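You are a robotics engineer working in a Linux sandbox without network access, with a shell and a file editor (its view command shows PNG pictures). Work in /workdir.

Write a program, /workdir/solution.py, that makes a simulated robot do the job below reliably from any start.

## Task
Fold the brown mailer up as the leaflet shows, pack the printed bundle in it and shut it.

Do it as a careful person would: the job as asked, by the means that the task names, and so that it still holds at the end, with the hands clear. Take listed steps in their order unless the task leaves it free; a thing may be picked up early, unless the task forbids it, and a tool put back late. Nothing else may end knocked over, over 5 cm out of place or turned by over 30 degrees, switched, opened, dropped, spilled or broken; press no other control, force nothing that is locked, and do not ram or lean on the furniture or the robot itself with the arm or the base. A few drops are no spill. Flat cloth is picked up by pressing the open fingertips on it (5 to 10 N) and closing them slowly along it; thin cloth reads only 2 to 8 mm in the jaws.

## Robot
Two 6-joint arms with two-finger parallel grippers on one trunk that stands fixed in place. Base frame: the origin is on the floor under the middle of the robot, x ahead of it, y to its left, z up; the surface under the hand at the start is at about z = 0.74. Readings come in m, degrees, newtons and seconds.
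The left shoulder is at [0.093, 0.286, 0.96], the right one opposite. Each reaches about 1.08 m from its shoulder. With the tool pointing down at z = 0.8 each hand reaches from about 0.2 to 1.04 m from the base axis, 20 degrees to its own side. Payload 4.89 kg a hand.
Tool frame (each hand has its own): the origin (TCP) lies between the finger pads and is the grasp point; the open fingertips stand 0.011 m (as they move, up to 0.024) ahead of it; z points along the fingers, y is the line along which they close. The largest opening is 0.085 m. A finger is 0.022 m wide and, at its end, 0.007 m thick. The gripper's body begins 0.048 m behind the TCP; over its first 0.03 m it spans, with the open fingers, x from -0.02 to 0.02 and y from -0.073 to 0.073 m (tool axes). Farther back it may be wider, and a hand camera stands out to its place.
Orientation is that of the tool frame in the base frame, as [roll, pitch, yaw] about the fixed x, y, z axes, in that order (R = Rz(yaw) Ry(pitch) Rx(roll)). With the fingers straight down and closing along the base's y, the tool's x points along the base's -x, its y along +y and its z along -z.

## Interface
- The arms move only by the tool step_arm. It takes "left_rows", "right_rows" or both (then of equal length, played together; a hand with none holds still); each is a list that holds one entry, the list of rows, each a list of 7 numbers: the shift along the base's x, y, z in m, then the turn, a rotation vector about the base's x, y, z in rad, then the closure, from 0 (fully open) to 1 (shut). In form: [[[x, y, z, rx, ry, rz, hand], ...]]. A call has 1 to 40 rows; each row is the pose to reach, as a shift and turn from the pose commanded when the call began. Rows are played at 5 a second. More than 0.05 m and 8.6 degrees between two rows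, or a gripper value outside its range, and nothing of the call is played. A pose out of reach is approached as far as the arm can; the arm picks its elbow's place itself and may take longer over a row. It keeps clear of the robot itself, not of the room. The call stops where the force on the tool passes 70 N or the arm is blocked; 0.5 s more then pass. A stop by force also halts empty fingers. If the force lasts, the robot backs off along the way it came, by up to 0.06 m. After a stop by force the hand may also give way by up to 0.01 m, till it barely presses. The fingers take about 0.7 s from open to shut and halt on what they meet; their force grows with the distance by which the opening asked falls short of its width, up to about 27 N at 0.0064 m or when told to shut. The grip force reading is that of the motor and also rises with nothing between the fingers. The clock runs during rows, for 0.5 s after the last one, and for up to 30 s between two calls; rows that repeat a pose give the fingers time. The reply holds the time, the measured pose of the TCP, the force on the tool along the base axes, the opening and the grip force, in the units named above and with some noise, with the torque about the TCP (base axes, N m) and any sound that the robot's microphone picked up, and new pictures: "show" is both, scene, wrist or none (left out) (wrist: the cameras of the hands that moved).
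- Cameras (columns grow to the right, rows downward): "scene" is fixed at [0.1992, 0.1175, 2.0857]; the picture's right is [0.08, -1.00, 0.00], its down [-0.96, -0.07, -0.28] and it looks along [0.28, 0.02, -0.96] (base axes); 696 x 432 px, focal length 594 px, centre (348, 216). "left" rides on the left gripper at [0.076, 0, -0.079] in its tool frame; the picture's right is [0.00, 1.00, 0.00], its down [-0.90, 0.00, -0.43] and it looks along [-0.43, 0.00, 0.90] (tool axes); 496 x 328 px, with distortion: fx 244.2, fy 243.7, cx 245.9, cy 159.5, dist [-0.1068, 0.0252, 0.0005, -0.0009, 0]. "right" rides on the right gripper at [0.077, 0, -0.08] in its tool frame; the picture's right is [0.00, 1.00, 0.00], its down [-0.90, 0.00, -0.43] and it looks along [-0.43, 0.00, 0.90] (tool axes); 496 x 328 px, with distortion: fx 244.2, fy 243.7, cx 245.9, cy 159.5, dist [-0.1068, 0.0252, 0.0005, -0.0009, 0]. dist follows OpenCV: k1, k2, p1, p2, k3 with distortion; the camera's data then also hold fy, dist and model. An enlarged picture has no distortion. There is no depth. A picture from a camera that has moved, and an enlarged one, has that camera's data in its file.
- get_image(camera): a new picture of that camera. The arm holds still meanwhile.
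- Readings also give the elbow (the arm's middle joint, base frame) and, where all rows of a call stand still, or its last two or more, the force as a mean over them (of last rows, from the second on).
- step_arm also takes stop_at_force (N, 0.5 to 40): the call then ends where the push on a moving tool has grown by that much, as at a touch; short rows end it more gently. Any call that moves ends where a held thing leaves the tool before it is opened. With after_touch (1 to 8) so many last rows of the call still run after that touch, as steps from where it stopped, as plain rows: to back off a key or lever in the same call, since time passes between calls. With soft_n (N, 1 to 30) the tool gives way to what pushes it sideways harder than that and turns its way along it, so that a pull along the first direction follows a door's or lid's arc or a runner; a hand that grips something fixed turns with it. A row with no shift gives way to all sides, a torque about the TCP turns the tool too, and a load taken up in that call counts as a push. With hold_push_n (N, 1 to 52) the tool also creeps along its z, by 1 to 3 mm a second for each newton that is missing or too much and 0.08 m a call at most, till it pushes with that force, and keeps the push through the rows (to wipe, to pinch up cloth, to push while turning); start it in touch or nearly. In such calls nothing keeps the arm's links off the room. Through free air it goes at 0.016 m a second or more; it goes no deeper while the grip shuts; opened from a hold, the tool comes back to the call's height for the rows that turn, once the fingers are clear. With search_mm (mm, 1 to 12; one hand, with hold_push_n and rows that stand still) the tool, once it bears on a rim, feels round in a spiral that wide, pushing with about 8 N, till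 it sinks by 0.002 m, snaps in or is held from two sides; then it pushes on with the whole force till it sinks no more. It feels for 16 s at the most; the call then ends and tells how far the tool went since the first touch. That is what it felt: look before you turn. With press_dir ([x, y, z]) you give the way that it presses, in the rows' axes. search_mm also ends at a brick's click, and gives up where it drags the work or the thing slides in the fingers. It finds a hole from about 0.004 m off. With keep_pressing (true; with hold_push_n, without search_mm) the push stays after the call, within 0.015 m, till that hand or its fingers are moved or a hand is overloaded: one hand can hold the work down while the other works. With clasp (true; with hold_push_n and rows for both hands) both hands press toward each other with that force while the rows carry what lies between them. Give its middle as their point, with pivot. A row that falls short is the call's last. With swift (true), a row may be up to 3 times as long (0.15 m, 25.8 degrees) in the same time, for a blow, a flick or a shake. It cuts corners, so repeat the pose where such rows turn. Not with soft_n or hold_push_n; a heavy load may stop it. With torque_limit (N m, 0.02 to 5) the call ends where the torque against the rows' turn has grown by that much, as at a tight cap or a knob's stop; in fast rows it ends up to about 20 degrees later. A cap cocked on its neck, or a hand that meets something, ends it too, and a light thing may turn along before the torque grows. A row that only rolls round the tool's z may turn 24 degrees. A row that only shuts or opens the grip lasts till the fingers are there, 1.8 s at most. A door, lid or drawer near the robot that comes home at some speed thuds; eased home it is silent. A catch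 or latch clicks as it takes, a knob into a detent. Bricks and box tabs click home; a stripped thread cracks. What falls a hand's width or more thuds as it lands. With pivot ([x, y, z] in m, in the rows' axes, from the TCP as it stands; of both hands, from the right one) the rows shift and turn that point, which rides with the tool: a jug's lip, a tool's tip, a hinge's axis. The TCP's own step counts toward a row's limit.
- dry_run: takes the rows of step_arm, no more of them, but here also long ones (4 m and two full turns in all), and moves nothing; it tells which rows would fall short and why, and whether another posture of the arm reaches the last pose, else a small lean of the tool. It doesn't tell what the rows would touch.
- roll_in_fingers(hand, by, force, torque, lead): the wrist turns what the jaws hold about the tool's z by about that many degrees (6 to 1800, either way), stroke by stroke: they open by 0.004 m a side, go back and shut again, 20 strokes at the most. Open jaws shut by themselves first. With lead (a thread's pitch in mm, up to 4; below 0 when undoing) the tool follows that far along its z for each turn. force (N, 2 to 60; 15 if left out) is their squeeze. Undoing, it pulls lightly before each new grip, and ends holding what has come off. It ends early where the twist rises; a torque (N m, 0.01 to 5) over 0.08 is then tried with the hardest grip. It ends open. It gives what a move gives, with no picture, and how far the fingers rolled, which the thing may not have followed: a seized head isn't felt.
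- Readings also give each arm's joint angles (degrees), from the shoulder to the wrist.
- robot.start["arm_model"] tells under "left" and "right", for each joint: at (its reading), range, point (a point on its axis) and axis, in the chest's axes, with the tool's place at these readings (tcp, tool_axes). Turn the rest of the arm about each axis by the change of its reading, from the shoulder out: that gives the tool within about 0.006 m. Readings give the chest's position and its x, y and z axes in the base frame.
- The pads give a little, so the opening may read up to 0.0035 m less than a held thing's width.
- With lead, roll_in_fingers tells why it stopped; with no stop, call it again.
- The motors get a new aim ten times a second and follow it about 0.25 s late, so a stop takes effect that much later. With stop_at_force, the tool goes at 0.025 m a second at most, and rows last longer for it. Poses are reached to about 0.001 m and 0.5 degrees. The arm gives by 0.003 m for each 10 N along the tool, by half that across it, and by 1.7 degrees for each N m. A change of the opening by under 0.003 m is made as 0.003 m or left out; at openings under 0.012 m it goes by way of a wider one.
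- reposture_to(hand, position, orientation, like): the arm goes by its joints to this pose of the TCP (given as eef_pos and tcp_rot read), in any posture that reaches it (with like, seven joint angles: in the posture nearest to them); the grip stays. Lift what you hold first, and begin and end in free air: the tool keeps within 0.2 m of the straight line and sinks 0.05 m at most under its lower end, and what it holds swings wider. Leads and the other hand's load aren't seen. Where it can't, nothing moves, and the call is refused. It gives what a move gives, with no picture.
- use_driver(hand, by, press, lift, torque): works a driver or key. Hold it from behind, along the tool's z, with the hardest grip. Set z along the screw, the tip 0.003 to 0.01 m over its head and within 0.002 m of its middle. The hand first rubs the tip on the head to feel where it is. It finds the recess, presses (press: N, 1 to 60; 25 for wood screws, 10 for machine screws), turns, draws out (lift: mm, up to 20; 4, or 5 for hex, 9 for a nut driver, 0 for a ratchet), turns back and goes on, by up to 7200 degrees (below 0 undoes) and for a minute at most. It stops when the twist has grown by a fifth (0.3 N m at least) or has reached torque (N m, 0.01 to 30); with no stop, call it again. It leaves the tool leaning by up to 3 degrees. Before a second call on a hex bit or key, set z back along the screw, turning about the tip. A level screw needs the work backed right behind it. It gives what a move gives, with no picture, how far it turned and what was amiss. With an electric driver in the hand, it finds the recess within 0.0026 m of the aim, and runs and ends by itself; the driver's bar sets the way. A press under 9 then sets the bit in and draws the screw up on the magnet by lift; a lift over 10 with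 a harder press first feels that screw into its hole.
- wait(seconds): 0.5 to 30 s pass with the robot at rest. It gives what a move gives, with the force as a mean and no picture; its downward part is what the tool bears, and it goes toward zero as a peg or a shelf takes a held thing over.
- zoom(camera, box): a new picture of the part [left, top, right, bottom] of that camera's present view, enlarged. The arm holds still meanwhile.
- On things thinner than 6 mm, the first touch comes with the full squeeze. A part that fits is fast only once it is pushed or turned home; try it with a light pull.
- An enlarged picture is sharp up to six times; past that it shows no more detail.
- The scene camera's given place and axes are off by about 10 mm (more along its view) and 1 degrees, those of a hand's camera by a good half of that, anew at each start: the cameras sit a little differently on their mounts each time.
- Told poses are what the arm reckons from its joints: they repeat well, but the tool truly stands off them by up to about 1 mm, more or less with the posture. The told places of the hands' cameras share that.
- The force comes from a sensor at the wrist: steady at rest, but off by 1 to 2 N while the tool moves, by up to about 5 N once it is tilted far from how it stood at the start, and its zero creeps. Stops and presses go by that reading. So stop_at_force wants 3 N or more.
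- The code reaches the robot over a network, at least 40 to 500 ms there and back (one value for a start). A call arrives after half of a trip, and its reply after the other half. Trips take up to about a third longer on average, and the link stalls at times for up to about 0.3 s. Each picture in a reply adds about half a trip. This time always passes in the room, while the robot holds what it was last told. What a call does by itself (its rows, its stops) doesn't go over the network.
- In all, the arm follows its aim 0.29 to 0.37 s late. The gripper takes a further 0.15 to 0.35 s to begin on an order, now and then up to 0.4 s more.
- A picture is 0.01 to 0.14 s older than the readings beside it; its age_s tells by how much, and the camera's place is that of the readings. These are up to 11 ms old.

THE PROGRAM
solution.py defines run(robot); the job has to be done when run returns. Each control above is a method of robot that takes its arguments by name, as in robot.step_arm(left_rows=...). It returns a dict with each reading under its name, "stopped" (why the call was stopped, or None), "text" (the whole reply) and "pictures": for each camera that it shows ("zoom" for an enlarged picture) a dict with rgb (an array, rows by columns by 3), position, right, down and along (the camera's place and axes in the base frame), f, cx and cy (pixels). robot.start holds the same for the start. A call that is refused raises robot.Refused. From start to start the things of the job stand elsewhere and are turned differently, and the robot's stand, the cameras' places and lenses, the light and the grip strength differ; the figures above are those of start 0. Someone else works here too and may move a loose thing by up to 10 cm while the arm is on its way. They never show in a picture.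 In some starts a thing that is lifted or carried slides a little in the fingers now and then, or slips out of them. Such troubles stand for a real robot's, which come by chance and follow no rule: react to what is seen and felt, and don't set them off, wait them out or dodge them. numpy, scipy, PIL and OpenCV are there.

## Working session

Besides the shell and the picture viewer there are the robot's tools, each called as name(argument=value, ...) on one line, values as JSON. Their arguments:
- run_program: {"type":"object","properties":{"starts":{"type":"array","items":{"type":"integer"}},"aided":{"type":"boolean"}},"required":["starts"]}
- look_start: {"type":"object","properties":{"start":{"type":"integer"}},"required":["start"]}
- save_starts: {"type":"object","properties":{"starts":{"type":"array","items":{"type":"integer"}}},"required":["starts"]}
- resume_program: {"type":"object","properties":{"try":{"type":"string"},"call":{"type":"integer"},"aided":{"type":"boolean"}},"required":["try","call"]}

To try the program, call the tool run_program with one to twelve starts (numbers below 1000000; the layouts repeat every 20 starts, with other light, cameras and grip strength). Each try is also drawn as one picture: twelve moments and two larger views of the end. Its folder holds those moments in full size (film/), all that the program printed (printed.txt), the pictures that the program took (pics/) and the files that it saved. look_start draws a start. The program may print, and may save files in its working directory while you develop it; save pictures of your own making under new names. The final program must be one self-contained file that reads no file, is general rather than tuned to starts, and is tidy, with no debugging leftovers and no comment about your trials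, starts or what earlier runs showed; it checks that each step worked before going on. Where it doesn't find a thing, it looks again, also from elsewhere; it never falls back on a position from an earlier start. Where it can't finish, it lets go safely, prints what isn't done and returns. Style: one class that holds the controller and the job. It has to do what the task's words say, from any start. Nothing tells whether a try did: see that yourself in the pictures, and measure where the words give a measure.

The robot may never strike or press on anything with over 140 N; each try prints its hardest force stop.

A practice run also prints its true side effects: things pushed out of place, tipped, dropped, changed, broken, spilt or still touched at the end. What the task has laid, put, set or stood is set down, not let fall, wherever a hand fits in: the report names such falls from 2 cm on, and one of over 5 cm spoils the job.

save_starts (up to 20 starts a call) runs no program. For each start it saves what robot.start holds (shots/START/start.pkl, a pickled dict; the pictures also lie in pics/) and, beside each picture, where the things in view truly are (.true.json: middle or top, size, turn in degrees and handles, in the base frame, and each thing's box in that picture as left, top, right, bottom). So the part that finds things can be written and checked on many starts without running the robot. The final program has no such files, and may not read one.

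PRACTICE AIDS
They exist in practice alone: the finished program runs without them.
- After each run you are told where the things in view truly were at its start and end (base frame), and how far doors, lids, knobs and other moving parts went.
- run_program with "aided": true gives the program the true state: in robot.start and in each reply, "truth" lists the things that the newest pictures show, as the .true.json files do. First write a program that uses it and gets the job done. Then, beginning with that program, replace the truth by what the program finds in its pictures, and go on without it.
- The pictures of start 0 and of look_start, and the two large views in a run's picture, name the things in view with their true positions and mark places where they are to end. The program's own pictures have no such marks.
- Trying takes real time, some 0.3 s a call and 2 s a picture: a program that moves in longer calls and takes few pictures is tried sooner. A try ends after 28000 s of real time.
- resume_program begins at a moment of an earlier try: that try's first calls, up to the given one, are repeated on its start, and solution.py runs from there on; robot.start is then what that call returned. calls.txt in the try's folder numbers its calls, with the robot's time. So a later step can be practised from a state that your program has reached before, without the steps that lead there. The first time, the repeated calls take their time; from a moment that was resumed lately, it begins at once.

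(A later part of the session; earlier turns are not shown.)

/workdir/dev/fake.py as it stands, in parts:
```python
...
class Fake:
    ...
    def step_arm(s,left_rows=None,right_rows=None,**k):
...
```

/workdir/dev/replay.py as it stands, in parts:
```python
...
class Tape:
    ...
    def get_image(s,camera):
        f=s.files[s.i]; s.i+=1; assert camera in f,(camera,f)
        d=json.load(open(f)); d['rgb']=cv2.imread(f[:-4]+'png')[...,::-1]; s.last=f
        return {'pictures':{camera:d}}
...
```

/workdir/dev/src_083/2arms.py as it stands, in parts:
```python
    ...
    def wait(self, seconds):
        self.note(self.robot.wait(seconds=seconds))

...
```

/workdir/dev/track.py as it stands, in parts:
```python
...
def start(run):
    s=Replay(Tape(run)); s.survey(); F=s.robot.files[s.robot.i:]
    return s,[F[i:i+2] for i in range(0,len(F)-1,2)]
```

```bash
cd /workdir && sed -n 331,700p src/4job.py
```

```text
        rest, top, inner = (self.known[name] for name in self.side_creases())
        if top + inner < 70:
            self.move([arc(rest, 160, 15), arc(rest / 2, 125, 30), arc(rest - 6, 85, 35)])
            self.move([arc(40, 85, 33), arc(60, 85, 28), arc(80, 85, 20)], step=12)
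            stations = [(20, 30, 20), (45, 33, 35), (70, 35, 50), (95, 35, 50), (115, 35, 42)]
            self.move([roll(*station) for station in stations], step=8)
        else:
            self.move([self.tip((235, -12, 110), tool(), 50), roll(top + inner, 35, 50, rest - 20)])
            self.move([roll(top + inner + 10, 35, 50, outer) for outer in np.linspace(rest - 10, 90, 8)], step=8)
        self.move([roll(130, 35), roll(145, 35)], step=8)
        self.move([self.tip((116, -12, 20), tool(0, -2), 32), self.tip((120, -12, 17), tool(0, -4), 24)], step=5)

    def seat_tab(self):
        """Squeezes the side wall, so that its tab finds the slot as it springs back, and presses it home from above."""
        def astride(height, opening, x=EAR_X):
            return self.tip((x, -12, height), tool(), opening)

        if self.tip_now(self.worker)[2] > RIM:
            self.move(astride(90, 24))
            self.move(astride(17, 24), step=15)
        for height in (17, 17, 20, 23, 26):
            self.move(astride(height, 0, 121), rest=3)
            if self.opening(self.worker) < 3 * CARD + 1.5:
                break
        self.move(astride(18, 0))
        self.move(astride(18, 26), rest=3)
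        self.move([astride(72, 26), astride(72, 0)], rest=2)
        self.move(astride(46, 0), step=4, rest=1)
        self.move(astride(72, 0))

    # ------------------------------------------------------------------ packing

    def bundle_in_frame(self):
        """The bundle's x, y and turn in the mailer's frame, mirrored like the worker's goals."""
        origin, axes = self.frame()
        x, y, _ = axes.inv().apply(vec(*self.bundle[:2], 0) - origin)
        return x * self.side, y, ((self.bundle[2] - self.known['yaw'] + 90) % 180 - 90) * self.side

    def packed(self):
        x, y, _ = self.bundle_in_frame()
        return abs(x) < 20 and abs(y) < 35 and self.bundle[3] < RIM

    def look_at_bundle(self, heights, hands=HANDS, reach=130):
        """Measures the bundle, near where it was; returns whether it was seen."""
        found = self.label_pose([self.picture(hand) for hand in hands], heights, self.bundle, reach)
        if found[4] >= LABEL_SCORE:
            self.bundle = found
        return found[4] >= LABEL_SCORE

    def find_bundle(self):
        """Looks for the bundle in the mailer, then all round it."""
        self.move(self.home(), rest=1)
        self.look()
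        self.bundle = (*self.pose(), CARD + BUNDLE[2])
        if not self.look_at_bundle([CARD + BUNDLE[2]], reach=60):
            self.look_round_for_bundle()

    def look_round_for_bundle(self):
        self.bundle = (*self.pose(), BUNDLE[2])
        for x, y in ((300, 0), (420, 80), (250, -80)):
            self.move(self.hover((x, y, 300), tool()), rest=1)
            if self.look_at_bundle(BUNDLE_TOPS, reach=650):
                return
        raise RuntimeError('the bundle could not be found')

    def pack(self):
        self.side = 1
        self.side = 1 if self.bundle_in_frame()[0] > -150 else -1
        for _ in range(5):
            self.find_bundle()
            x, y, twist = self.bundle_in_frame()
            if not self.packed():
                self.fetch_bundle()
            elif abs(x) + 0.4 * abs(twist) > 3 or not -12 < y < 15:
                astride = self.tip((x, y, 25), tool(90 + twist, 0, -10), BUNDLE[1] + 8)
                self.grip(self.way_out(x, y, twist)[::-1] + [astride])
                self.move(self.raised(self.worker, 6), step=3)
                self.lay_bundle(0, 25.5)
            else:
                return
        raise RuntimeError('the bundle does not lie in the middle of the mailer')

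    def carry(self, point, rotation=tool(90, 0, -10)):
        """A goal with the bundle in the hand, rolled a little by default so that the gripper clears the lid."""
        return (*self.tip(point, rotation, BUNDLE[1])[:2], 0.0)

    def grip(self, way):
        self.move(way[0])
        self.move(way, step=12, stop_at_force=15)
        self.move((*way[-1][:2], BUNDLE[1] - 4))
        self.move((*way[-1][:2], 0.0), rest=2)
        self.carrying = self.aim[self.worker]
        if abs(self.opening(self.worker) - BUNDLE[1]) > 8:
            raise RuntimeError('the fingers missed the bundle')

    def fetch_bundle(self):
        """Grips the bundle by its middle, brings it over the mailer, checks how it is held and lays it in."""
        for _ in range(4):
            x, y, twist = self.bundle_in_frame()
            self.move(self.tip((x, y, self.bundle[3] + 100), tool((twist + 120) % 180 - 30), 70), rest=1)
            if not self.look_at_bundle(BUNDLE_TOPS):
                return
            if np.linalg.norm(vec(*self.bundle_in_frame()[:2]) - (x, y)) < 15:
                break
        x, y, twist = self.bundle_in_frame()
        rotation, top = tool((twist + 120) % 180 - 30), self.bundle[3]
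        self.grip([self.tip((x, y, top + rise), rotation, 70) for rise in (15, -BUNDLE[2] / 2)])
        self.move(self.carry((x, y, top + 2), rotation), step=10)
        self.move([self.carry((max(x, 330), y, top + 2), rotation), self.carry((330, -40, 48), tool(90))],
                  step=20, rest=1)
        self.check_place()
        self.move([self.carry((265, -40, 48), tool(90)), self.carry((255, -30, 92)), self.carry((0, -8, 92))],
                  step=20, rest=1)
        self.check_place()
        (origin, axes), held = self.frame(), self.tip_now(self.worker)
        self.bundle = (*(origin + axes.apply(held * (self.side, 1, 1)))[:2], self.known['yaw'], held[2] + BUNDLE[2] / 2)
        if not self.look_at_bundle(held[2] + np.arange(4, 27, 2), [self.worker], 40):
            raise RuntimeError('the bundle does not sit in the hand as it should')
        x = held[0] - self.bundle_in_frame()[0]
        self.move([self.carry((x, -2, z)) for z in (held[2] - 2, 50)], step=8)
        self.lay_bundle(x, 5.5 + BUNDLE[2] + held[2] - self.bundle[3])

    def check_place(self):
        """With one camera blocked by the bundle, the other only has to tell whether the mailer has been moved."""
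        before = dict(self.known)
        if self.look() < 6:
            self.known = before

    def lay_bundle(self, x, height):
        """Lowers the bundle until the floor takes it, and lets go."""
        self.move([self.carry((x, -2, z)) for z in (height + 6, height)], step=4, rest=1)
        self.carrying = None
        self.move((*self.aim[self.worker][:2], BUNDLE[1] + 8), rest=3)
        self.move(self.way_out(x, -2), step=12)

    def way_out(self, x, y, twist=0.0):
        return [self.tip((x, y - back, z), tool(90 + twist, 0, -10), BUNDLE[1] + 8) for back, z in ((8, 70), (30, 130))]

    def set_down(self):
        """Takes the bundle, if it is still in the hand, back to where it was taken."""
        (position, rotation, _), self.carrying = self.carrying, None
        if self.opening(self.worker) > BUNDLE[1] - 10:
            self.move([self.raised(self.worker, 95 - self.tip_now(self.worker)[2]),
                       (position + (0, 0, 70), rotation, 0.0), (position + (0, 0, 1), rotation, 0.0)], step=15)

    # ------------------------------------------------------------------ the lid

    def lid_wing(self, side):
        self.side = side
        self.hold((-40, -15, CARD + BUNDLE[2]), tool(0, -22, -25), 22)
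        self.fold(f'{self.worker} lid wing', self.push_wing, 152, 86.5, 165, 3, self.lid_view())
        self.move(self.home())
        self.release()

    def push_wing(self, top, dwell):
        def face(angle, gap=0.0):
            cos, sin = cos_sin(angle)
            normal = vec(-sin, -cos, 0)
            return self.touch(vec(WING_X, 52, RIM + 42) + 31 * vec(cos, -sin, 0) - normal * (1.5 + gap),
                              tool(0, 45, np.interp(angle, (0, 140), (12, -12))), normal)

        rest = self.known[f'{self.worker} lid wing']
        behind = [self.tip((200, 90, 130), tool(0, 45, 12))] if rest < 45 else []
        self.move([self.tip((230, 0, 150), tool(0, 30)), *behind, face(rest, 14)])
        self.move([face(angle) for angle in np.linspace(rest, top, 11)], step=8)
        self.wait(dwell)
        self.move([face(angle) for angle in np.linspace(top, 65, 6)] + [face(65, 30)], step=12)

    def tuck_flap(self):
        self.side = 1
        self.hold((-40, -15, CARD + BUNDLE[2]), tool(0, -22, -25), 22)
        self.fold('tuck flap', self.push_flap, 150, 82, 165, 3, self.lid_view())
        self.move(self.home())
        self.release()

    def push_flap(self, top, dwell):
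        def on_flap(angle, radius, out=0.0):
            cos, sin = cos_sin(angle)
            return vec(50, 52 - radius * sin + out * cos, RIM + LID + radius * cos + out * sin)

        def pinch(angle, opening=0.0, radius=14):
            return self.tip(on_flap(angle, radius) + (12, 0, 0), tool(90, 16, -angle), opening)

        def edge(angle, above=1.5):
            return self.tip(on_flap(angle, FLAP) + (0, 0, above), tool(0, 15))

        def face(angle):
            return self.touch(on_flap(angle, 40, 1.5), tool(0, 15, -np.interp(angle, (90, 150), (0, 25))),
                              (0, -cos_sin(angle)[0], -cos_sin(angle)[1]))

        if self.known['tuck flap'] < 15:
            self.move([self.tip((150, 0, 240), tool(60), 30), pinch(0, 30, 70)])
            self.move(pinch(0, 30), step=15)
            self.move(pinch(0), rest=2)
            self.move([pinch(angle) for angle in (*range(6, 61, 6), 50, 40, 30)])
            self.move(pinch(30, 30), rest=2)
            self.move([pinch(30, 30, 75), self.tip((150, -20, 220), tool(0, 15)), self.lid_view()], rest=1)
            self.look({'tuck flap': (0, 60)})
        rest = self.known['tuck flap']
        self.move([self.tip((150, 0, 240), tool(0, 15)), edge(rest, 40), edge(rest, 7)])
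        self.move([edge(angle) for angle in np.linspace(rest, max(90, rest), 7)]
                  + [face(angle) for angle in np.linspace(105, top, 5)], step=6)
        self.wait(dwell)
        self.move([face(angle) for angle in np.linspace(top, 60, 7)] + [self.tip((50, 0, 220), tool(0, 15))], step=12)

    def on_lid(self, slope, press=6.0):
        """The holder's goal on the lid, near enough to its crease for a force that keeps the mailer in place."""
        cos, sin = cos_sin(slope)
        above = CARD / 2 - press
        return self.touch((-40, 52 - 60 * cos + above * sin, RIM + 60 * sin + above * cos), tool(0, -35), (0, -1, -1))

    def shut_lid(self):
        self.side = 1
        if self.known['lid'] < 70:
            self.lower_lid()
            self.tuck_in()
        else:
            self.move(holder=self.on_lid(10, -110), rest=1)
            self.look()
            self.move(holder=self.on_lid(20), step=15)
        for slope, press in ((14, 6), (7, 6), (0, 7), (0, 11)):
            self.move(holder=self.on_lid(slope, press), step=4, rest=1)
            if self.push(self.holder) > 25:
                break
        self.move(self.home(), [self.on_lid(10, -110), self.home(-1)], rest=1)
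        self.look({'lid': (20, 92)})
        if self.known['lid'] < 78:
            raise RuntimeError('the lid has sprung open')

    def lower_lid(self):
        """A steep lid can only be led by its top corner; once it is low enough, the other hand takes it over."""
        def corner(slope, press=1.0):
            cos, sin = cos_sin(slope)
            return self.touch((-40, 52 - LID * cos, RIM + LID * sin + 1.5 - press), tool(0, -35))

        self.move(holder=[self.tip((-170, 0, 210), tool(0, -25)), corner(90, -45)], rest=1)
        self.look()
        rest = 90 - self.known['lid']
        self.move(holder=corner(rest, -12))
        for slope in np.linspace(rest, 39, 9):
            self.move(holder=corner(slope, 3), step=5)
            if self.push(self.holder) > 24:
                raise RuntimeError('the lid is stuck')
        self.confirm(10, {'lid': (44, 58)})
        self.side = -1
        self.move(holder=[self.tip((-100, 30, 170), tool(0, -35)), self.on_lid(38, -10)], step=20)
        self.move(holder=self.on_lid(38), step=4, rest=1)
        self.move([self.raised(self.worker, 20), self.tip((90, -90, 150), tool(0, 35, -12))], step=15)

    def tuck_in(self):
        """One hand leads the lid down; the other pushes the flap in behind the front wall."""
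        def flap(slope, angle, radius=35, gap=0.0):
            (cos, sin), (flap_cos, flap_sin) = cos_sin(slope), cos_sin(slope - angle)
            point = vec(12, 52 - LID * cos - radius * flap_cos, RIM + LID * sin + radius * flap_sin)
            return self.touch(point + vec(0, flap_sin, flap_cos) * (1.5 + gap), tool(0, 35, -12), (0, 1, -0.3))

        rest = self.known['tuck flap']
        self.move(flap(38, rest - 12, gap=15))
        self.move([flap(38, angle) for angle in np.linspace(rest, 113, 5)], step=5)
        for slope, radius in ((32, 35), (27, 31), (21, 25)):
            self.move(flap(slope, 115, radius), self.on_lid(slope), step=5)
            if self.push(self.holder) > 25:
                raise RuntimeError('the lid is stuck')
        self.move([flap(21, 100, 25, 12), self.tip((90, -110, 130), tool(0, 35, -12))], step=10)

    # ------------------------------------------------------------------ the job

    def steps(self):
        """What is to be done, how, and the creases that an interruption leaves uncertain."""
        return [
            ('find the blank and the bundle', self.survey, []),
            ('make room for the long walls', self.make_room, []),
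            ('fold the front wall up', self.front_wall, ['front wall']),
            ('fold the back wall up', self.back_wall, ['back wall']),
            ('make room for the side walls', self.make_room, []),
            ('fold the right ears in', lambda: self.ears(1), ['right front ear', 'right back ear']),
            ('fold the left ears in', lambda: self.ears(-1), ['left front ear', 'left back ear']),
            ('lock the left side wall', lambda: self.side_wall(-1), ['left outer wall']),
            ('lock the right side wall', lambda: self.side_wall(1), ['right outer wall']),
            ('pack the bundle', self.pack, []),
            ('fold the left lid wing', lambda: self.lid_wing(-1), ['left lid wing']),
            ('fold the right lid wing', lambda: self.lid_wing(1), ['right lid wing']),
            ('fold the tuck flap', self.tuck_flap, ['tuck flap']),
            ('shut the lid', self.shut_lid, ['tuck flap'])]

    def attempt(self, step, creases):
        """Does a step if the mailer still lies where it did; after a fault, goes on from how it then stands."""
        for tries in range(4):
            try:
                if tries:
                    self.recover(creases)
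                elif self.board:
                    self.confirm(20)
                step()
                return True
            except (RuntimeError, self.robot.Refused) as fault:
                print(f'Interrupted: {fault}')
        return False

    def recover(self, creases):
        """Draws back, finds the mailer again, measures the uncertain creases and slides it back into reach."""
        self.retreat()
        if self.board:
            uncertain = creases + (['lid'] if self.known['back wall'] > 70 else [])
            self.find_again({name: (0, 92 if name == 'lid' else 110) for name in NAMES if name in uncertain})
            self.make_room()

    def work(self):
        steps = self.steps()
        for number, (_, step, creases) in enumerate(steps):
            if not self.attempt(step, creases):
                with contextlib.suppress(RuntimeError, self.robot.Refused):
                    self.retreat()
                print('Not done: ' + '; '.join(what for what, _, _ in steps[number:]) + '.')
                return
        print('The mailer is folded, packed and shut.')


def run(robot):
    MailerJob(robot).work()
```

```bash
cd /workdir && ls runs/083_start142 runs/083_start142/film && tail -32 runs/083_start142/calls.txt && cat dev/e1.py dev/aid.py && cat dev/track.py dev/replay.py
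```

```text
runs/083_start142:
calls.txt
film
film.png
hist.json
pics
printed.txt
solution.py

runs/083_start142/film:
00_0s.png
01_18s.png
02_57s.png
03_80s.png
04_109s.png
05_159s.png
06_200s.png
07_316s.png
08_407s.png
09_510s.png
10_707s.png
11_783s.png
360 733.5 s get_image
361 737.9 s step_arm
362 738.0 s get_image
363 738.2 s get_image
364 739.4 s step_arm
365 740.8 s step_arm
366 742.2 s step_arm
367 743.6 s step_arm
368 745.0 s step_arm
369 746.4 s step_arm
370 747.8 s step_arm
371 749.2 s step_arm
372 750.6 s step_arm
373 752.0 s step_arm
374 752.1 s get_image
375 752.3 s get_image
376 756.7 s step_arm
377 758.5 s step_arm
378 760.9 s step_arm
379 762.2 s step_arm
380 764.8 s step_arm
381 766.0 s step_arm
382 767.2 s step_arm
383 768.4 s step_arm
384 772.0 s step_arm
385 773.4 s step_arm
386 774.8 s step_arm
387 776.3 s step_arm
388 777.5 s step_arm
389 782.3 s step_arm
390 782.5 s get_image
391 782.7 s get_image
def run(robot):
    s=Dev(robot); s.STEER=STEER; s.V=VERB; s.at=getattr(s,'at',0) if AT is None else AT
    for k,(n,st,cr) in list(enumerate(s.steps()))[s.at:UPTO]:
        if not s.attempt(st,cr):
            print('FAIL',s.robot.n,n); [robot.get_image(camera=c) for c in CAMERAS]; return
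        s.at=k+1; s.snap(n)


# ======== development harness: logs pictures and the truth, may steer by the truth ========
import pickle, json, time, traceback
np.set_printoptions(precision=1, suppress=True, linewidth=170)
def short(n): return ''.join(w[0] for w in n.split()).upper()
class Spy:
    "counts calls and gathers the truth"
    def __init__(s, robot):
        s._r=robot; s.start=robot.start; s.Refused=robot.Refused; s.n=0; s.truth={}; s.fresh={}; s.take(robot.start)
    def take(s,r):
        t=r.get('truth')
        if t:
            t=t['things'] if isinstance(t,dict) else t
            t={x['name'].replace('brown mailer ',''):x for x in t}
            for k in ('mailer leaflet','bundle board'):
                if k in t and k in s.truth and (d:=np.abs(np.subtract(t[k]['centre'],s.truth[k]['centre'])).max()*1000)>.6: print(f' <{k[-7:]} moved {d:.1f} by call {s.n}>',end='')
            for k in t:
                if k.endswith('ear') and t[k]['now']<-40: print(f" <{short(k)} {t[k]['now']:.0f} at {s.n}>",end='')
            s.truth.update(t); s.fresh.update(t); s.last=list(t)
    def __getattr__(s,k):
        f=getattr(s._r,k)
        def g(**kw):
            r=f(**kw); s.n+=1; s.take(r)
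            for l in r.get('text','').splitlines():
                if 'left the tool' not in l and not re.match(r'(t:|taken|chest|stopped: None|stops so|truth|(left|right)_|(left|right) joints allow)',l) and 'times as' not in l and 'so far' not in l: print(f' *[{s.n}]',l[:190].replace('; the commanded pose is now the measured one','').replace('heard: ',''),end='')
            return r
        return g
def true_pose(T):
    A=[];B=[]
    if 'brown mailer' in T: A.append((0,0)); B.append(T['brown mailer']['centre'][:2])
    for n,q in {'left outer wall':(-127.2,0),'right outer wall':(127.2,0),'back wall':(0,51.3),'front wall':(0,-51.3)}.items():
        if n in T: A.append(q); B.append(T[n]['pivot'][:2])
    if len(A)<3: return None if 'brown mailer' not in T else vec(*T['brown mailer']['centre'][:2],T['brown mailer']['yaw']/1000)*1000
    A=np.array(A);B=np.array(B)*1000; a=A-A.mean(0); b=B-B.mean(0)
    yaw=np.degrees(np.arctan2((a[:,0]*b[:,1]-a[:,1]*b[:,0]).sum(),(a*b).sum()))
    return vec(*(B.mean(0)-turn('z',yaw).apply([*A.mean(0),0])[:2]),yaw)
class Dev(MailerJob):
    STEER=False; EXTRA=False; at=0; KEEP=('at','known','aim','side','bundle','board','limits')
    def __init__(s,robot):
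        s.shots=[]; s.log=[]; s.hist={}
        super().__init__(Spy(robot))
        if STATE:
            st=pickle.loads(bytes.fromhex(STATE)); s.robot.n=st.pop('n'); s.robot.truth={**st.pop('truth'),**s.robot.truth}; st.pop('holding',0); s.__dict__.update(st)
    def snap(s,tag):
        s.hist[s.robot.n]=pickle.dumps({**{k:getattr(s,k) for k in s.KEEP},'n':s.robot.n,'truth':{k:v for k,v in s.robot.truth.items() if 'bundle' in k or 'leaflet' in k}}).hex()
        json.dump(s.hist,open('hist.json','w')); print(f" ={s.at-1}@{s.robot.n}",end='')
    def picture(s,camera):
        p=super().picture(camera)
        s.shots.append({**{k:v for k,v in p.items() if k not in('rgb','layers')},'png':cv2.imencode('.png',p['rgb'])[1],'reading':{k:v for k,v in s.reading.items() if k.endswith(('eef_pos','tcp_rot','width'))}})
        return p
    def record(s,tag,before,**kw):
        s.log.append(dict(tag=tag,n=s.robot.n,shots=s.shots,before=before,after=dict(s.known),truth=dict(s.robot.truth),fresh=list(s.robot.fresh),side=s.side,**kw)); s.shots=[]
        pickle.dump(s.log[-1],open(f'look{s.robot.n:03d}.pkl','wb'))
    def survey(s):
        before=dict(s.known)
        try: return super().survey()
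        finally:
            s.record('survey',before); p=true_pose(s.robot.truth)
            if p is not None: print('survey',s.pose()-p,vec(*(s.bundle or [0])),end='')
    def look(s,ranges=None,anywhere=False):
        before=dict(s.known); s.robot.fresh={}; s.shots=[]; start=s.pose(); lost=''
        try: r=super().look(ranges,anywhere)
        except RuntimeError as e:
            if not s.STEER: raise
            lost='LOST '; s.known=dict(before)
        finally:
            if s.EXTRA and ranges and np.linalg.norm(s.aim[s.worker][0]-s.home()[0])<15:
                s.move(s.hover((200,20,200),tool(75,25)),rest=1); s.picture(s.worker); s.move(s.home(),rest=1)
            s.record('look',before,ranges=ranges or {},anywhere=anywhere)
        T=s.robot.fresh; p=true_pose(T); out=''
        if p is not None:
            e=s.pose()-p; e[2]=(e[2]+180)%360-180; e[:2]=turn('z',-p[2]).apply([*e[:2],0])[:2]; bad=lost or np.abs(e*(1,1,2)).max()>3
            if bad: out+=f'{lost}pose err {e}{"!!"*bool(bad)} '
            if bad and s.STEER: s.known.update(x=p[0],y=p[1],yaw=p[2])
        for n in NAMES[1:]:
            if n in T:
                d=s.known[n]-T[n]['now']; bad=abs(d)>5 and (n in (ranges or {}) or abs(d)>20)
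                if bad and n!='lid' or abs(d)>8 and n=='lid': out+=f"{short(n)} {s.known[n]:.0f}/{T[n]['now']:.0f}!! "
                elif n in (ranges or {}) and ranges[n][1]==124: out+=f"{T[n]['now']:.0f}"
                if bad and s.STEER: s.known[n]=T[n]['now']
        if not T: out+=' '.join(f'{short(n)} {s.known[n]:.0f}' for n in ranges or {})
        mv=np.linalg.norm((s.pose()-start)*(1,1,2))
        if mv>6: out+=f' moved {mv:.0f} -> {s.pose()}'
        if out: print(f' @{s.robot.n} '*(len(out)>3)+out,end='')
        return mv
    def look_at_bundle(s,heights,*a,**k):
        before=dict(s.known); s.robot.fresh={}; s.shots=[]; b0=s.bundle
        ok=super().look_at_bundle(heights,*a,**k); s.record('bundle',before,heights=heights,b0=b0,b1=s.bundle)
        b=s.robot.fresh.get('printed bundle')
        if not ok: return ok
        if b:
            c=vec(*b['centre'])*1000; e=vec(*s.frame()[1].inv().apply([*(s.bundle[:2]-c[:2]),0])[:2],(s.bundle[2]-b['yaw']+90)%180-90,s.bundle[3]-c[2]+720); bad=np.abs(e[:3]).max()>4
            if np.abs(e[:3]).max()>2.2 or s.bundle[4]<.2 or s.bundle[3]<45: print(f' @{s.robot.n} bundle',vec(*s.bundle_in_frame()),'err',e,'%.2f'%s.bundle[4],'!!'*int(bad),end='')
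            if bad and s.STEER: s.bundle=(c[0],c[1],b['yaw'],c[2]-720,1)
        else: print(f' @{s.robot.n} bundle',vec(*s.bundle_in_frame()),s.bundle[3],'%.2f'%s.bundle[4],end='')
        return ok
    def fold(s,name,push,*a,**k):
        def p(top,dwell): print(f' {short(name)}{top:.0f}>',end=''); return push(top,dwell)
        return super().fold(name,p,*a,**k)
    V=None; H=False
    def move(s,*a,**k):
        r=super().move(*a,**k)
        if s.H:
            T=s.robot.truth; print(f"  [{s.robot.n} z{s.tip_now(s.holder)[2]:.0f} {s.push(s.holder):.0f}N",*[f"{short(n)}{T[n]['now']:.0f}" for n in ('lid','tuck flap') if n in s.robot.last],*([] if (p:=true_pose({k:T[k] for k in s.robot.last})) is None else ['d%.0f'%(p[0]-s.known['x'])]),end=']')
        elif s.V:
            T=s.robot.truth; p=true_pose({k:T[k] for k in s.robot.last}); inv=s.frame()[1].inv(); m=vec(s.side,1,1)
            f=lambda h:' '.join('%.0f'%v for v in inv.apply(s.reading[h+'_contact_force'])*m)
            print(f'  {s.robot.n}',s.tip_now(s.worker),'w%.1f'%s.opening(s.worker),f'W[{f(s.worker)}] H[{f(s.holder)}]',*[f"{short(n)} {T[n]['now']:.1f}" for n in NAMES[1:] if n in s.robot.last and short(n) in s.V.split()],'' if p is None else vec(*(inv.apply([*(p-s.pose())[:2],0])*m)[:2],p[2]-s.known['yaw']))
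        return r
    def look_at_side(s,locked=False):
        before=dict(s.known); s.robot.fresh={}; s.shots=[]; super().look_at_side(locked)
        if not locked:
            s.record('side',before); T=s.robot.fresh
            print(f' @{s.robot.n} side',*[f"{short(n)} {s.known[n]:.0f}/{T.get(n,{}).get('now',-99):.0f}" for n in s.side_creases()])
    def shut_lid(s):
        v=s.V; s.H=bool(v)
        try: super().shut_lid()
        finally: s.V=v; s.H=False
"track.py RUN: follows the mailer through a plain run's pictures; usage from other scripts"
import sys; sys.path.insert(0,'/workdir/dev')
from replay import *
def pair(s,run,files):
    D=[json.load(open(f)) for f in files]; s.reading=dict(s.reading); out=[]
    for f,d in zip(files,D):
        h='left' if 'left' in f else 'right'; r,dn,al=(vec(*d[k]) for k in ('right','down','along'))
        z=-0.43*dn+0.9027*al; z/=np.linalg.norm(z); x=np.cross(r,z); R=Rotation.from_matrix(np.c_[x,r,z])
        s.reading.update({h+'_eef_pos':vec(*d['position'])-R.apply([.076,0,-.079]),h+'_tcp_rot':R.as_euler('xyz',degrees=True),h+'_width':0.0})
    for f,d in zip(files,D):
        d['rgb']=cv2.imread(f[:-4]+'png')[...,::-1]; out.append(MailerJob.prepare(s,'left' if 'left' in f else 'right',d))
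    return out
def start(run):
    s=Replay(Tape(run)); s.survey(); F=s.robot.files[s.robot.i:]
    return s,[F[i:i+2] for i in range(0,len(F)-1,2)]
"replay of a plain run's pictures: the hands go exactly where they are told, pictures come from the folder in order"
import sys; sys.path.insert(0,'/workdir/dev')
from off import *
class Tape:
    Refused=type('Refused',(Exception,),{})
    def __init__(s,run):
        s.files=[f for f in sorted(glob.glob(f'/workdir/runs/{run}/pics/*.json')) if '/000_' not in f and 'true' not in f]; s.i=0; s.start=dict(R0.start)
    def get_image(s,camera):
        f=s.files[s.i]; s.i+=1; assert camera in f,(camera,f)
        d=json.load(open(f)); d['rgb']=cv2.imread(f[:-4]+'png')[...,::-1]; s.last=f
        return {'pictures':{camera:d}}
class Replay(MailerJob):
    def play(s,rows,options):
        for g in rows: s.aim.update(g)
        s.reading=dict(s.reading)
        for h in HANDS:
            p,r,o=s.aim[h]; s.reading.update({h+'_eef_pos':p/1000,h+'_tcp_rot':r.as_euler('xyz',degrees=True),h+'_width':o/1000})
    def border(s,pictures,way):
        s.P=pictures; return super().border(pictures,way)
if __name__=='__main__':
    for run in sys.argv[1:]:
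        s=Replay(Tape(run)); s.survey(); print(run,s.pose(),s.limits,vec(*s.board))
        s.drag=lambda way:(print('  drag to',way[-1]),s.shift_pose(way[-1]-s.pose()))
        pickle.dump((s.known,s.limits,s.P),open(f'/tmp/{run}.pkl','wb')); s.make_room()
```

```bash
cd /workdir && cat dev/mkstate.py && cat > solution.py <<'E'
import numpy as np
def show(tag,r):
    t=r.get('truth'); t=t['things'] if isinstance(t,dict) else t
    T={x['name'].replace('brown mailer ',''):x for x in t or []}
    print(tag,{k:round(T[k]['now'],1) for k in T if 'now' in T[k] and k in('lid','tuck flap','left lid wing','right lid wing','front wall','back wall')},
          [np.round(np.array(r[h+'_eef_pos'])*1000,1).tolist() for h in('left','right')],[np.round(r[h+'_contact_force'],1).tolist() for h in ('left','right')], r.get('stopped'))
def run(robot):
    show('start',robot.start)
    r=robot.step_arm(left_rows=[[[0,0,0,0,0,0,1]]],show='both'); show('still',r)
    robot.get_image(camera='right')
    for k in range(8):
        r=robot.step_arm(right_rows=[[[0,0,0.004,0,0,0,1]]],show='scene'); show(k,r)
    r=robot.wait(seconds=5); r=robot.step_arm(right_rows=[[[0,0,0.03,0,0,0,1]]],show='both'); show('end',r)
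E
```

```text
"mkstate.py RUN CALL AT x y yaw: a harness state for a plain run, just before the lid is shut"
import sys; sys.path.insert(0,'/workdir/dev')
from replay import *
run,call,at=sys.argv[1],sys.argv[2],int(sys.argv[3]); s=Replay(Tape(run)); s.survey()
s.known.update(zip(('x','y','yaw'),map(float,sys.argv[4:7])))
for n in NAMES[1:]: s.known[n]={'lid':0,'tuck flap':84}.get(n,94 if 'top' in n else 85 if 'inner' in n else 86 if 'wing' in n else 89)
json.dump({call:pickle.dumps(dict(at=at,known=s.known,side=1,bundle=(*s.pose(),43,1),board=s.board,limits=s.limits,n=int(call),truth={})).hex()},open(f'/workdir/runs/{run}/hist.json','w'))
```

resume_program(try="083_start142", call=388, aided=true)

```text
start 142: the program ran to its end; ended at 794 s after 12 calls; force stops 0; side effects: none; picture: runs/085_start142/film.png
truly, at the start (base frame, m): brown mailer middle [0.455, 0.121, 0.741], turned -119.0 degrees; printed bundle middle [0.446, -0.225, 0.766], turned 176.0 degrees; brown mailer inside top [0.459, 0.119, 0.743], turned -119.0 degrees; brown mailer left outer wall middle [0.529, 0.256, 0.741], turned to -0.0 degrees (shut 90.0, open 0.0); bundle board middle [0.446, -0.225, 0.743], turned 86.0 degrees; brown mailer left back ear middle [0.593, 0.212, 0.741], turned to 0.0 degrees (shut 90.0, open 0.0); brown mailer left wall top middle [0.544, 0.282, 0.741], turned to 0.0 degrees (shut 90.0, open 0.0); brown mailer right lid wing middle [0.526, -0.072, 0.741], turned to 0.0 degrees (shut 90.0, open 0.0); brown mailer left front ear middle [0.458, 0.286, 0.741], turned to -0.0 degrees (shut 90.0, open 0.0); brown mailer left inner wall middle [0.557, 0.307, 0.741], turned to 0.0 degrees (shut 90.0, open 0.0); brown mailer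 back wall middle [0.524, 0.083, 0.741], turned to -0.0 degrees (shut 90.0, open 0.0); brown mailer left lid wing middle [0.656, 0.165, 0.741], turned to 0.0 degrees (shut 90.0, open 0.0); brown mailer front wall middle [0.387, 0.158, 0.741], turned to 0.0 degrees (shut 90.0, open 0.0); brown mailer lid middle [0.591, 0.046, 0.741], turned to -0.0 degrees (shut 90.0, open 0.0); brown mailer tuck flap middle [0.655, 0.011, 0.741], turned to -0.0 degrees (shut 90.0, open 0.0); brown mailer right back ear middle [0.452, -0.044, 0.741], turned to 0.0 degrees (shut 90.0, open 0.0)
truly, at the end (base frame, m): brown mailer middle [0.476, 0.213, 0.741], turned -91.0 degrees; brown mailer lid middle [0.477, 0.213, 0.792], turned to 91.4 degrees (shut 90.0, open 0.0); brown mailer right wall top middle [0.473, 0.088, 0.794], turned to 93.9 degrees (shut 90.0, open 0.0); brown mailer right lid wing middle [0.474, 0.096, 0.773], turned to 88.8 degrees (shut 90.0, open 0.0); brown mailer back wall middle [0.527, 0.211, 0.768], turned to 91.2 degrees (shut 90.0, open 0.0); brown mailer tuck flap middle [0.427, 0.214, 0.767], turned to 88.2 degrees (shut 90.0, open 0.0); brown mailer right inner wall middle [0.473, 0.092, 0.768], turned to 85.3 degrees (shut 90.0, open 0.0); brown mailer front wall middle [0.424, 0.214, 0.768], turned to 89.3 degrees (shut 90.0, open 0.0); brown mailer right outer wall middle [0.473, 0.085, 0.768], turned to 89.5 degrees (shut 90.0, open 0.0); brown mailer right front ear middle [0.443, 0.089, 0.767], turned to 89.4 degrees (shut 90.0, open 0.0); brown mailer left wall top middle [0.479, 0.337, 0.794], turned to 94.7 degrees (shut 90.0, open 0.0); brown mailer left front ear middle [0.45, 0.338, 0.767], turned to 89.4 degrees (shut 90.0, open 0.0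); brown mailer left lid wing middle [0.48, 0.329, 0.773], turned to 88.8 degrees (shut 90.0, open 0.0); brown mailer left inner wall middle [0.479, 0.333, 0.768], turned to 84.5 degrees (shut 90.0, open 0.0); brown mailer left outer wall middle [0.479, 0.34, 0.768], turned to 89.5 degrees (shut 90.0, open 0.0); mailer leaflet middle [0.826, 0.074, 0.873], turned -100.0 degrees
truly, parts that move: brown mailer left outer wall turns from 90 (shut) to 0 (open) degrees: -0 at the start, -0 to 89.5 on the way, 89.5 at the end; brown mailer left back ear turns from 90 (shut) to 0 (open) degrees: 0 at the start, 0 to 0 on the way, 0 at the end; brown mailer left wall top turns from 90 (shut) to 0 (open) degrees: 0 at the start, 0 to 94.7 on the way, 94.7 at the end; brown mailer right lid wing turns from 90 (shut) to 0 (open) degrees: 0 at the start, 0 to 88.8 on the way, 88.8 at the end; brown mailer left front ear turns from 90 (shut) to 0 (open) degrees: -0 at the start, -0 to 89.4 on the way, 89.4 at the end; brown mailer left inner wall turns from 90 (shut) to 0 (open) degrees: 0 at the start, 0 to 84.5 on the way, 84.5 at the end; brown mailer back wall turns from 90 (shut) to 0 (open) degrees: -0 at the start, -0 to 91.5 on the way, 91.2 at the end; brown mailer left lid wing turns from 90 (shut) to 0 (open) degrees: 0 at the start, 0 to 88.8 on the way, 88.8 at the end
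start {'lid': 91.5, 'right lid wing': 88.8, 'back wall': 91.2, 'tuck flap': 88.0, 'front wall': 89.3, 'left lid wing': 88.8} [[364.2, 318.1, 888.0], [477.6, 165.0, 814.8]] [[-1.1, 0.5, 0.1], [-2.6, -0.1, 13.1]] None
still {'lid': 91.5, 'right lid wing': 88.8, 'back wall': 91.2, 'tuck flap': 88.0, 'front wall': 89.3, 'left lid wing': 88.8} [[364.2, 318.0, 888.0], [477.6, 165.0, 814.8]] [[-1.0, 0.3, 0.3], [-3.0, 0.2, 13.4]] None
0 {'lid': 91.5, 'right lid wing': 88.8, 'back wall': 91.2, 'tuck flap': 88.0, 'front wall': 89.3, 'left lid wing': 88.8} [[364.3, 318.1, 887.9], [477.7, 165.1, 815.2]] [[-1.0, 0.6, 0.3], [-1.6, -1.5, 6.5]] None
1 {'lid': 91.5, 'right lid wing': 88.8, 'back wall': 91.2, 'tuck flap': 88.0, 'front wall': 89.3, 'left lid wing': 88.8} [[364.4, 318.1, 887.9], [478.5, 164.5, 816.4]] [[-1.2, 0.5, 0.0], [0.2, -0.3, 1.1]] None
2 {'lid': 91.4, 'right lid wing': 88.8, 'back wall': 91.2, 'tuck flap': 88.2, 'front wall': 89.3, 'left lid wing': 88.8} [[364.4, 318.1, 887.9], [478.6, 165.0, 820.5]] [[-1.0, 0.5, 0.0], [1.2, -1.1, 0.6]] None
3 {'lid': 91.4, 'right lid wing': 88.8, 'back wall': 91.2, 'tuck flap': 88.2, 'front wall': 89.3, 'left lid wing': 88.8} [[364.4, 318.1, 887.9], [478.7, 165.1, 824.4]] [[-0.8, 0.5, 0.0], [0.6, -0.4, 0.2]] None
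4 {'lid': 91.4, 'right lid wing': 88.8, 'back wall': 91.2, 'tuck flap': 88.2, 'front wall': 89.3, 'left lid wing': 88.8} [[364.4, 318.1, 887.9], [478.3, 165.1, 828.7]] [[-0.9, 0.4, 0.1], [0.5, -0.5, -0.1]] None
5 {'lid': 91.4, 'right lid wing': 88.8, 'back wall': 91.2, 'tuck flap': 88.2, 'front wall': 89.3, 'left lid wing': 88.8} [[364.4, 318.1, 887.9], [478.6, 165.1, 833.2]] [[-1.2, 0.5, 0.0], [1.5, -0.3, -0.4]] None
6 {'lid': 91.4, 'right lid wing': 88.8, 'back wall': 91.2, 'tuck flap': 88.2, 'front wall': 89.3, 'left lid wing': 88.8} [[364.4, 318.1, 887.9], [478.5, 165.1, 837.0]] [[-1.0, 0.4, -0.1], [0.8, -0.6, 0.2]] None
7 {'lid': 91.4, 'right lid wing': 88.8, 'back wall': 91.2, 'tuck flap': 88.2, 'front wall': 89.3, 'left lid wing': 88.8} [[364.4, 318.1, 887.9], [478.5, 165.2, 840.6]] [[-1.0, 0.6, 0.0], [1.3, -1.0, 0.1]] None
end {'lid': 91.4, 'right lid wing': 88.8, 'back wall': 91.2, 'tuck flap': 88.2, 'front wall': 89.3, 'left lid wing': 88.8} [[364.4, 318.1, 887.9], [478.5, 165.0, 871.0]] [[-1.2, 0.6, 0.2], [0.8, -0.5, 1.0]] None
```

```bash
cd /workdir && cat > solution.py <<'E'
import numpy as np
def show(tag,r):
    t=r.get('truth'); t=t['things'] if isinstance(t,dict) else t
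    T={x['name'].replace('brown mailer ',''):x for x in t or []}
    print(tag,{k:round(T[k]['now'],1) for k in T if 'now' in T[k] and k in('lid','tuck flap','left lid wing','right lid wing','front wall','back wall')},
          [np.round(np.array(r[h+'_eef_pos'])*1000,1).tolist() for h in('left','right')],[np.round(r[h+'_contact_force'],1).tolist() for h in ('left','right')], r.get('stopped'))
def run(robot):
    show('start',robot.start); print(robot.start['text'][:200])
    for k in range(3):
        r=robot.step_arm(left_rows=[[[0,0,0,0,0,0,1]]],show='both'); show('still',r)
        robot.wait(seconds=3)
E
```

```text
(no output)
```

resume_program(try="083_start142", call=389, aided=true)

```text
start 142: the program ran to its end; ended at 797 s after 6 calls; force stops 0; side effects: none; picture: runs/086_start142/film.png
truly, at the start (base frame, m): brown mailer middle [0.455, 0.121, 0.741], turned -119.0 degrees; printed bundle middle [0.446, -0.225, 0.766], turned 176.0 degrees; brown mailer inside top [0.459, 0.119, 0.743], turned -119.0 degrees; brown mailer left outer wall middle [0.529, 0.256, 0.741], turned to -0.0 degrees (shut 90.0, open 0.0); bundle board middle [0.446, -0.225, 0.743], turned 86.0 degrees; brown mailer left back ear middle [0.593, 0.212, 0.741], turned to 0.0 degrees (shut 90.0, open 0.0); brown mailer left wall top middle [0.544, 0.282, 0.741], turned to 0.0 degrees (shut 90.0, open 0.0); brown mailer right lid wing middle [0.526, -0.072, 0.741], turned to 0.0 degrees (shut 90.0, open 0.0); brown mailer left front ear middle [0.458, 0.286, 0.741], turned to -0.0 degrees (shut 90.0, open 0.0); brown mailer left inner wall middle [0.557, 0.307, 0.741], turned to 0.0 degrees (shut 90.0, open 0.0); brown mailer back wall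 middle [0.524, 0.083, 0.741], turned to -0.0 degrees (shut 90.0, open 0.0); brown mailer left lid wing middle [0.656, 0.165, 0.741], turned to 0.0 degrees (shut 90.0, open 0.0); brown mailer front wall middle [0.387, 0.158, 0.741], turned to 0.0 degrees (shut 90.0, open 0.0); brown mailer lid middle [0.591, 0.046, 0.741], turned to -0.0 degrees (shut 90.0, open 0.0); brown mailer tuck flap middle [0.655, 0.011, 0.741], turned to -0.0 degrees (shut 90.0, open 0.0); brown mailer right back ear middle [0.452, -0.044, 0.741], turned to 0.0 degrees (shut 90.0, open 0.0)
truly, at the end (base frame, m): brown mailer middle [0.476, 0.213, 0.741], turned -91.0 degrees; brown mailer left wall top middle [0.479, 0.337, 0.794], turned to 94.7 degrees (shut 90.0, open 0.0); brown mailer right wall top middle [0.473, 0.088, 0.794], turned to 93.9 degrees (shut 90.0, open 0.0); brown mailer left lid wing middle [0.476, 0.329, 0.791], turned to 88.2 degrees (shut 90.0, open 0.0); brown mailer right lid wing middle [0.47, 0.096, 0.791], turned to 88.2 degrees (shut 90.0, open 0.0); brown mailer left outer wall middle [0.479, 0.34, 0.768], turned to 89.5 degrees (shut 90.0, open 0.0); brown mailer right outer wall middle [0.473, 0.085, 0.768], turned to 89.5 degrees (shut 90.0, open 0.0); brown mailer lid middle [0.479, 0.213, 0.809], turned to 71.9 degrees (shut 90.0, open 0.0); brown mailer tuck flap middle [0.429, 0.214, 0.8], turned to 101.8 degrees (shut 90.0, open 0.0); brown mailer back wall middle [0.527, 0.211, 0.768], turned to 91.1 degrees (shut 90.0, open 0.0); brown mailer front wall middle [0.424, 0.214, 0.768], turned to 89.3 degrees (shut 90.0, open 0.0); bundle board middle [0.446, -0.225, 0.743], turned 86.0 degrees; mailer leaflet middle [0.826, 0.074, 0.873], turned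 -100.0 degrees
truly, parts that move: brown mailer left outer wall turns from 90 (shut) to 0 (open) degrees: -0 at the start, -0 to 89.5 on the way, 89.5 at the end; brown mailer left back ear turns from 90 (shut) to 0 (open) degrees: 0 at the start, 0 to 0 on the way, 0 at the end; brown mailer left wall top turns from 90 (shut) to 0 (open) degrees: 0 at the start, 0 to 94.7 on the way, 94.7 at the end; brown mailer right lid wing turns from 90 (shut) to 0 (open) degrees: 0 at the start, 0 to 88.8 on the way, 88.2 at the end; brown mailer left front ear turns from 90 (shut) to 0 (open) degrees: -0 at the start, -0 to 89.4 on the way, 89.4 at the end; brown mailer left inner wall turns from 90 (shut) to 0 (open) degrees: 0 at the start, 0 to 84.5 on the way, 84.5 at the end; brown mailer back wall turns from 90 (shut) to 0 (open) degrees: -0 at the start, -0 to 91.2 on the way, 91.1 at the end; brown mailer left lid wing turns from 90 (shut) to 0 (open) degrees: 0 at the start, 0 to 88.8 on the way, 88.2 at the end
start {'left lid wing': 88.2, 'right lid wing': 88.2, 'lid': 71.9, 'tuck flap': 101.8, 'back wall': 91.1, 'front wall': 89.3} [[486.2, 422.7, 960.6], [486.4, 2.0, 961.9]] [[-1.0, 0.6, 0.1], [0.8, -0.9, 0.5]] None
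t: 782.3
left_eef_pos: [0.4862, 0.4227, 0.9606]
left_tcp_rot: [-173.0, 24.0, 106.8]
left_contact_force: [-1.0, 0.6, 0.1]
left_ft_torque: [-0.07, -0.14, 0.05]
left_width: 0.0
left_grasp_force: 30.7
lef
still {'left lid wing': 88.2, 'right lid wing': 88.2, 'lid': 71.9, 'tuck flap': 101.8, 'back wall': 91.1, 'front wall': 89.3} [[486.2, 422.7, 960.7], [486.4, 2.2, 961.8]] [[-1.0, 0.6, -0.1], [1.2, -0.5, 0.7]] None
still {'left lid wing': 88.2, 'right lid wing': 88.2, 'lid': 71.9, 'tuck flap': 101.8, 'back wall': 91.1, 'front wall': 89.3} [[486.2, 422.7, 960.7], [486.4, 2.2, 961.8]] [[-1.0, 0.4, 0.1], [1.0, -0.6, 0.7]] None
still {'left lid wing': 88.2, 'right lid wing': 88.2, 'lid': 71.9, 'tuck flap': 101.8, 'back wall': 91.1, 'front wall': 89.3} [[486.2, 422.7, 960.7], [486.4, 2.2, 961.8]] [[-1.1, 0.6, 0.1], [1.1, -0.3, 0.3]] None
```

```bash
cd /workdir
cat > solution.py <<'E'
import numpy as np
def show(tag,r):
    t=r.get('truth'); t=t['things'] if isinstance(t,dict) else t
    T={x['name'].replace('brown mailer ',''):x for x in t or []}
    print(tag,{k:round(T[k]['now'],1) for k in T if 'now' in T[k] and k in('lid','tuck flap')},
          [np.round(np.array(r[h+'_eef_pos'])*1000,1).tolist() for h in('left','right')],[np.round(r[h+'_contact_force'],1).tolist() for h in ('left','right')], r.get('stopped'), [l for l in r['text'].splitlines() if 'heard' in l])
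def run(robot):
    show('start',robot.start)
    r=robot.step_arm(right_rows=[[[0.005*k,0,0.0325*k,0,0,0,1] for k in (1,2,3,4)]],show='scene'); show('fast',r)
    r=robot.step_arm(left_rows=[[[0.03*k,0.026*k,0.018*k,0,0,0,1] for k in (1,2,3,4)]],show='scene'); show('left',r)
E
```

```text
(no output)
```

resume_program(try="083_start142", call=388, aided=true)

```text
start 142: the program ran to its end; ended at 781 s after 2 calls; force stops 0; side effects: none; picture: runs/087_start142/film.png
truly, at the start (base frame, m): brown mailer middle [0.455, 0.121, 0.741], turned -119.0 degrees; printed bundle middle [0.446, -0.225, 0.766], turned 176.0 degrees; brown mailer inside top [0.459, 0.119, 0.743], turned -119.0 degrees; brown mailer left outer wall middle [0.529, 0.256, 0.741], turned to -0.0 degrees (shut 90.0, open 0.0); bundle board middle [0.446, -0.225, 0.743], turned 86.0 degrees; brown mailer left back ear middle [0.593, 0.212, 0.741], turned to 0.0 degrees (shut 90.0, open 0.0); brown mailer left wall top middle [0.544, 0.282, 0.741], turned to 0.0 degrees (shut 90.0, open 0.0); brown mailer right lid wing middle [0.526, -0.072, 0.741], turned to 0.0 degrees (shut 90.0, open 0.0); brown mailer left front ear middle [0.458, 0.286, 0.741], turned to -0.0 degrees (shut 90.0, open 0.0); brown mailer left inner wall middle [0.557, 0.307, 0.741], turned to 0.0 degrees (shut 90.0, open 0.0); brown mailer back wall middle [0.524, 0.083, 0.741], turned to -0.0 degrees (shut 90.0, open 0.0); brown mailer left lid wing middle [0.656, 0.165, 0.741], turned to 0.0 degrees (shut 90.0, open 0.0); brown mailer front wall middle [0.387, 0.158, 0.741], turned to 0.0 degrees (shut 90.0, open 0.0); brown mailer lid middle [0.591, 0.046, 0.741], turned to -0.0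 degrees (shut 90.0, open 0.0); brown mailer tuck flap middle [0.655, 0.011, 0.741], turned to -0.0 degrees (shut 90.0, open 0.0); brown mailer right back ear middle [0.452, -0.044, 0.741], turned to 0.0 degrees (shut 90.0, open 0.0)
truly, at the end (base frame, m): brown mailer middle [0.476, 0.213, 0.741], turned -91.0 degrees; brown mailer lid middle [0.477, 0.213, 0.793], turned to 90.5 degrees (shut 90.0, open 0.0); brown mailer right wall top middle [0.473, 0.088, 0.794], turned to 93.9 degrees (shut 90.0, open 0.0); brown mailer back wall middle [0.527, 0.211, 0.768], turned to 91.2 degrees (shut 90.0, open 0.0); brown mailer right lid wing middle [0.473, 0.096, 0.774], turned to 88.8 degrees (shut 90.0, open 0.0); brown mailer left wall top middle [0.479, 0.337, 0.794], turned to 94.7 degrees (shut 90.0, open 0.0); brown mailer right inner wall middle [0.473, 0.092, 0.768], turned to 85.3 degrees (shut 90.0, open 0.0); brown mailer right outer wall middle [0.473, 0.085, 0.768], turned to 89.5 degrees (shut 90.0, open 0.0); brown mailer tuck flap middle [0.427, 0.214, 0.768], turned to 89.1 degrees (shut 90.0, open 0.0); brown mailer front wall middle [0.424, 0.214, 0.768], turned to 89.3 degrees (shut 90.0, open 0.0); brown mailer right front ear middle [0.443, 0.089, 0.767], turned to 89.4 degrees (shut 90.0, open 0.0); brown mailer left lid wing middle [0.479, 0.329, 0.774], turned to 88.8 degrees (shut 90.0, open 0.0); brown mailer left outer wall middle [0.479, 0.34, 0.768], turned to 89.5 degrees (shut 90.0, open 0.0); brown mailer left inner wall middle [0.479, 0.333, 0.768], turned to 84.5 degrees (shut 90.0, open 0.0); brown mailer left front ear middle [0.45, 0.338, 0.767], turned to 89.4 degrees (shut 90.0, open 0.0); mailer leaflet middle [0.826, 0.074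, 0.873], turned -100.0 degrees
truly, parts that move: brown mailer left outer wall turns from 90 (shut) to 0 (open) degrees: -0 at the start, -0 to 89.5 on the way, 89.5 at the end; brown mailer left back ear turns from 90 (shut) to 0 (open) degrees: 0 at the start, 0 to 0 on the way, 0 at the end; brown mailer left wall top turns from 90 (shut) to 0 (open) degrees: 0 at the start, 0 to 94.7 on the way, 94.7 at the end; brown mailer right lid wing turns from 90 (shut) to 0 (open) degrees: 0 at the start, 0 to 88.8 on the way, 88.8 at the end; brown mailer left front ear turns from 90 (shut) to 0 (open) degrees: -0 at the start, -0 to 89.4 on the way, 89.4 at the end; brown mailer left inner wall turns from 90 (shut) to 0 (open) degrees: 0 at the start, 0 to 84.5 on the way, 84.5 at the end; brown mailer back wall turns from 90 (shut) to 0 (open) degrees: -0 at the start, -0 to 91.2 on the way, 91.2 at the end; brown mailer left lid wing turns from 90 (shut) to 0 (open) degrees: 0 at the start, 0 to 88.8 on the way, 88.8 at the end
start {'lid': 91.5, 'tuck flap': 88.0} [[364.2, 318.1, 888.0], [477.6, 165.0, 814.8]] [[-1.1, 0.5, 0.1], [-2.6, -0.1, 13.1]] None []
fast {'lid': 90.5, 'tuck flap': 89.1} [[364.4, 318.0, 887.9], [498.6, 164.4, 938.4]] [[-1.0, 0.6, 0.1], [0.9, -0.6, 0.6]] None []
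left {'lid': 90.5, 'tuck flap': 89.1} [[484.0, 422.1, 959.6], [498.7, 164.6, 938.3]] [[-1.1, 0.6, 0.2], [1.0, -1.0, 0.4]] None []
```

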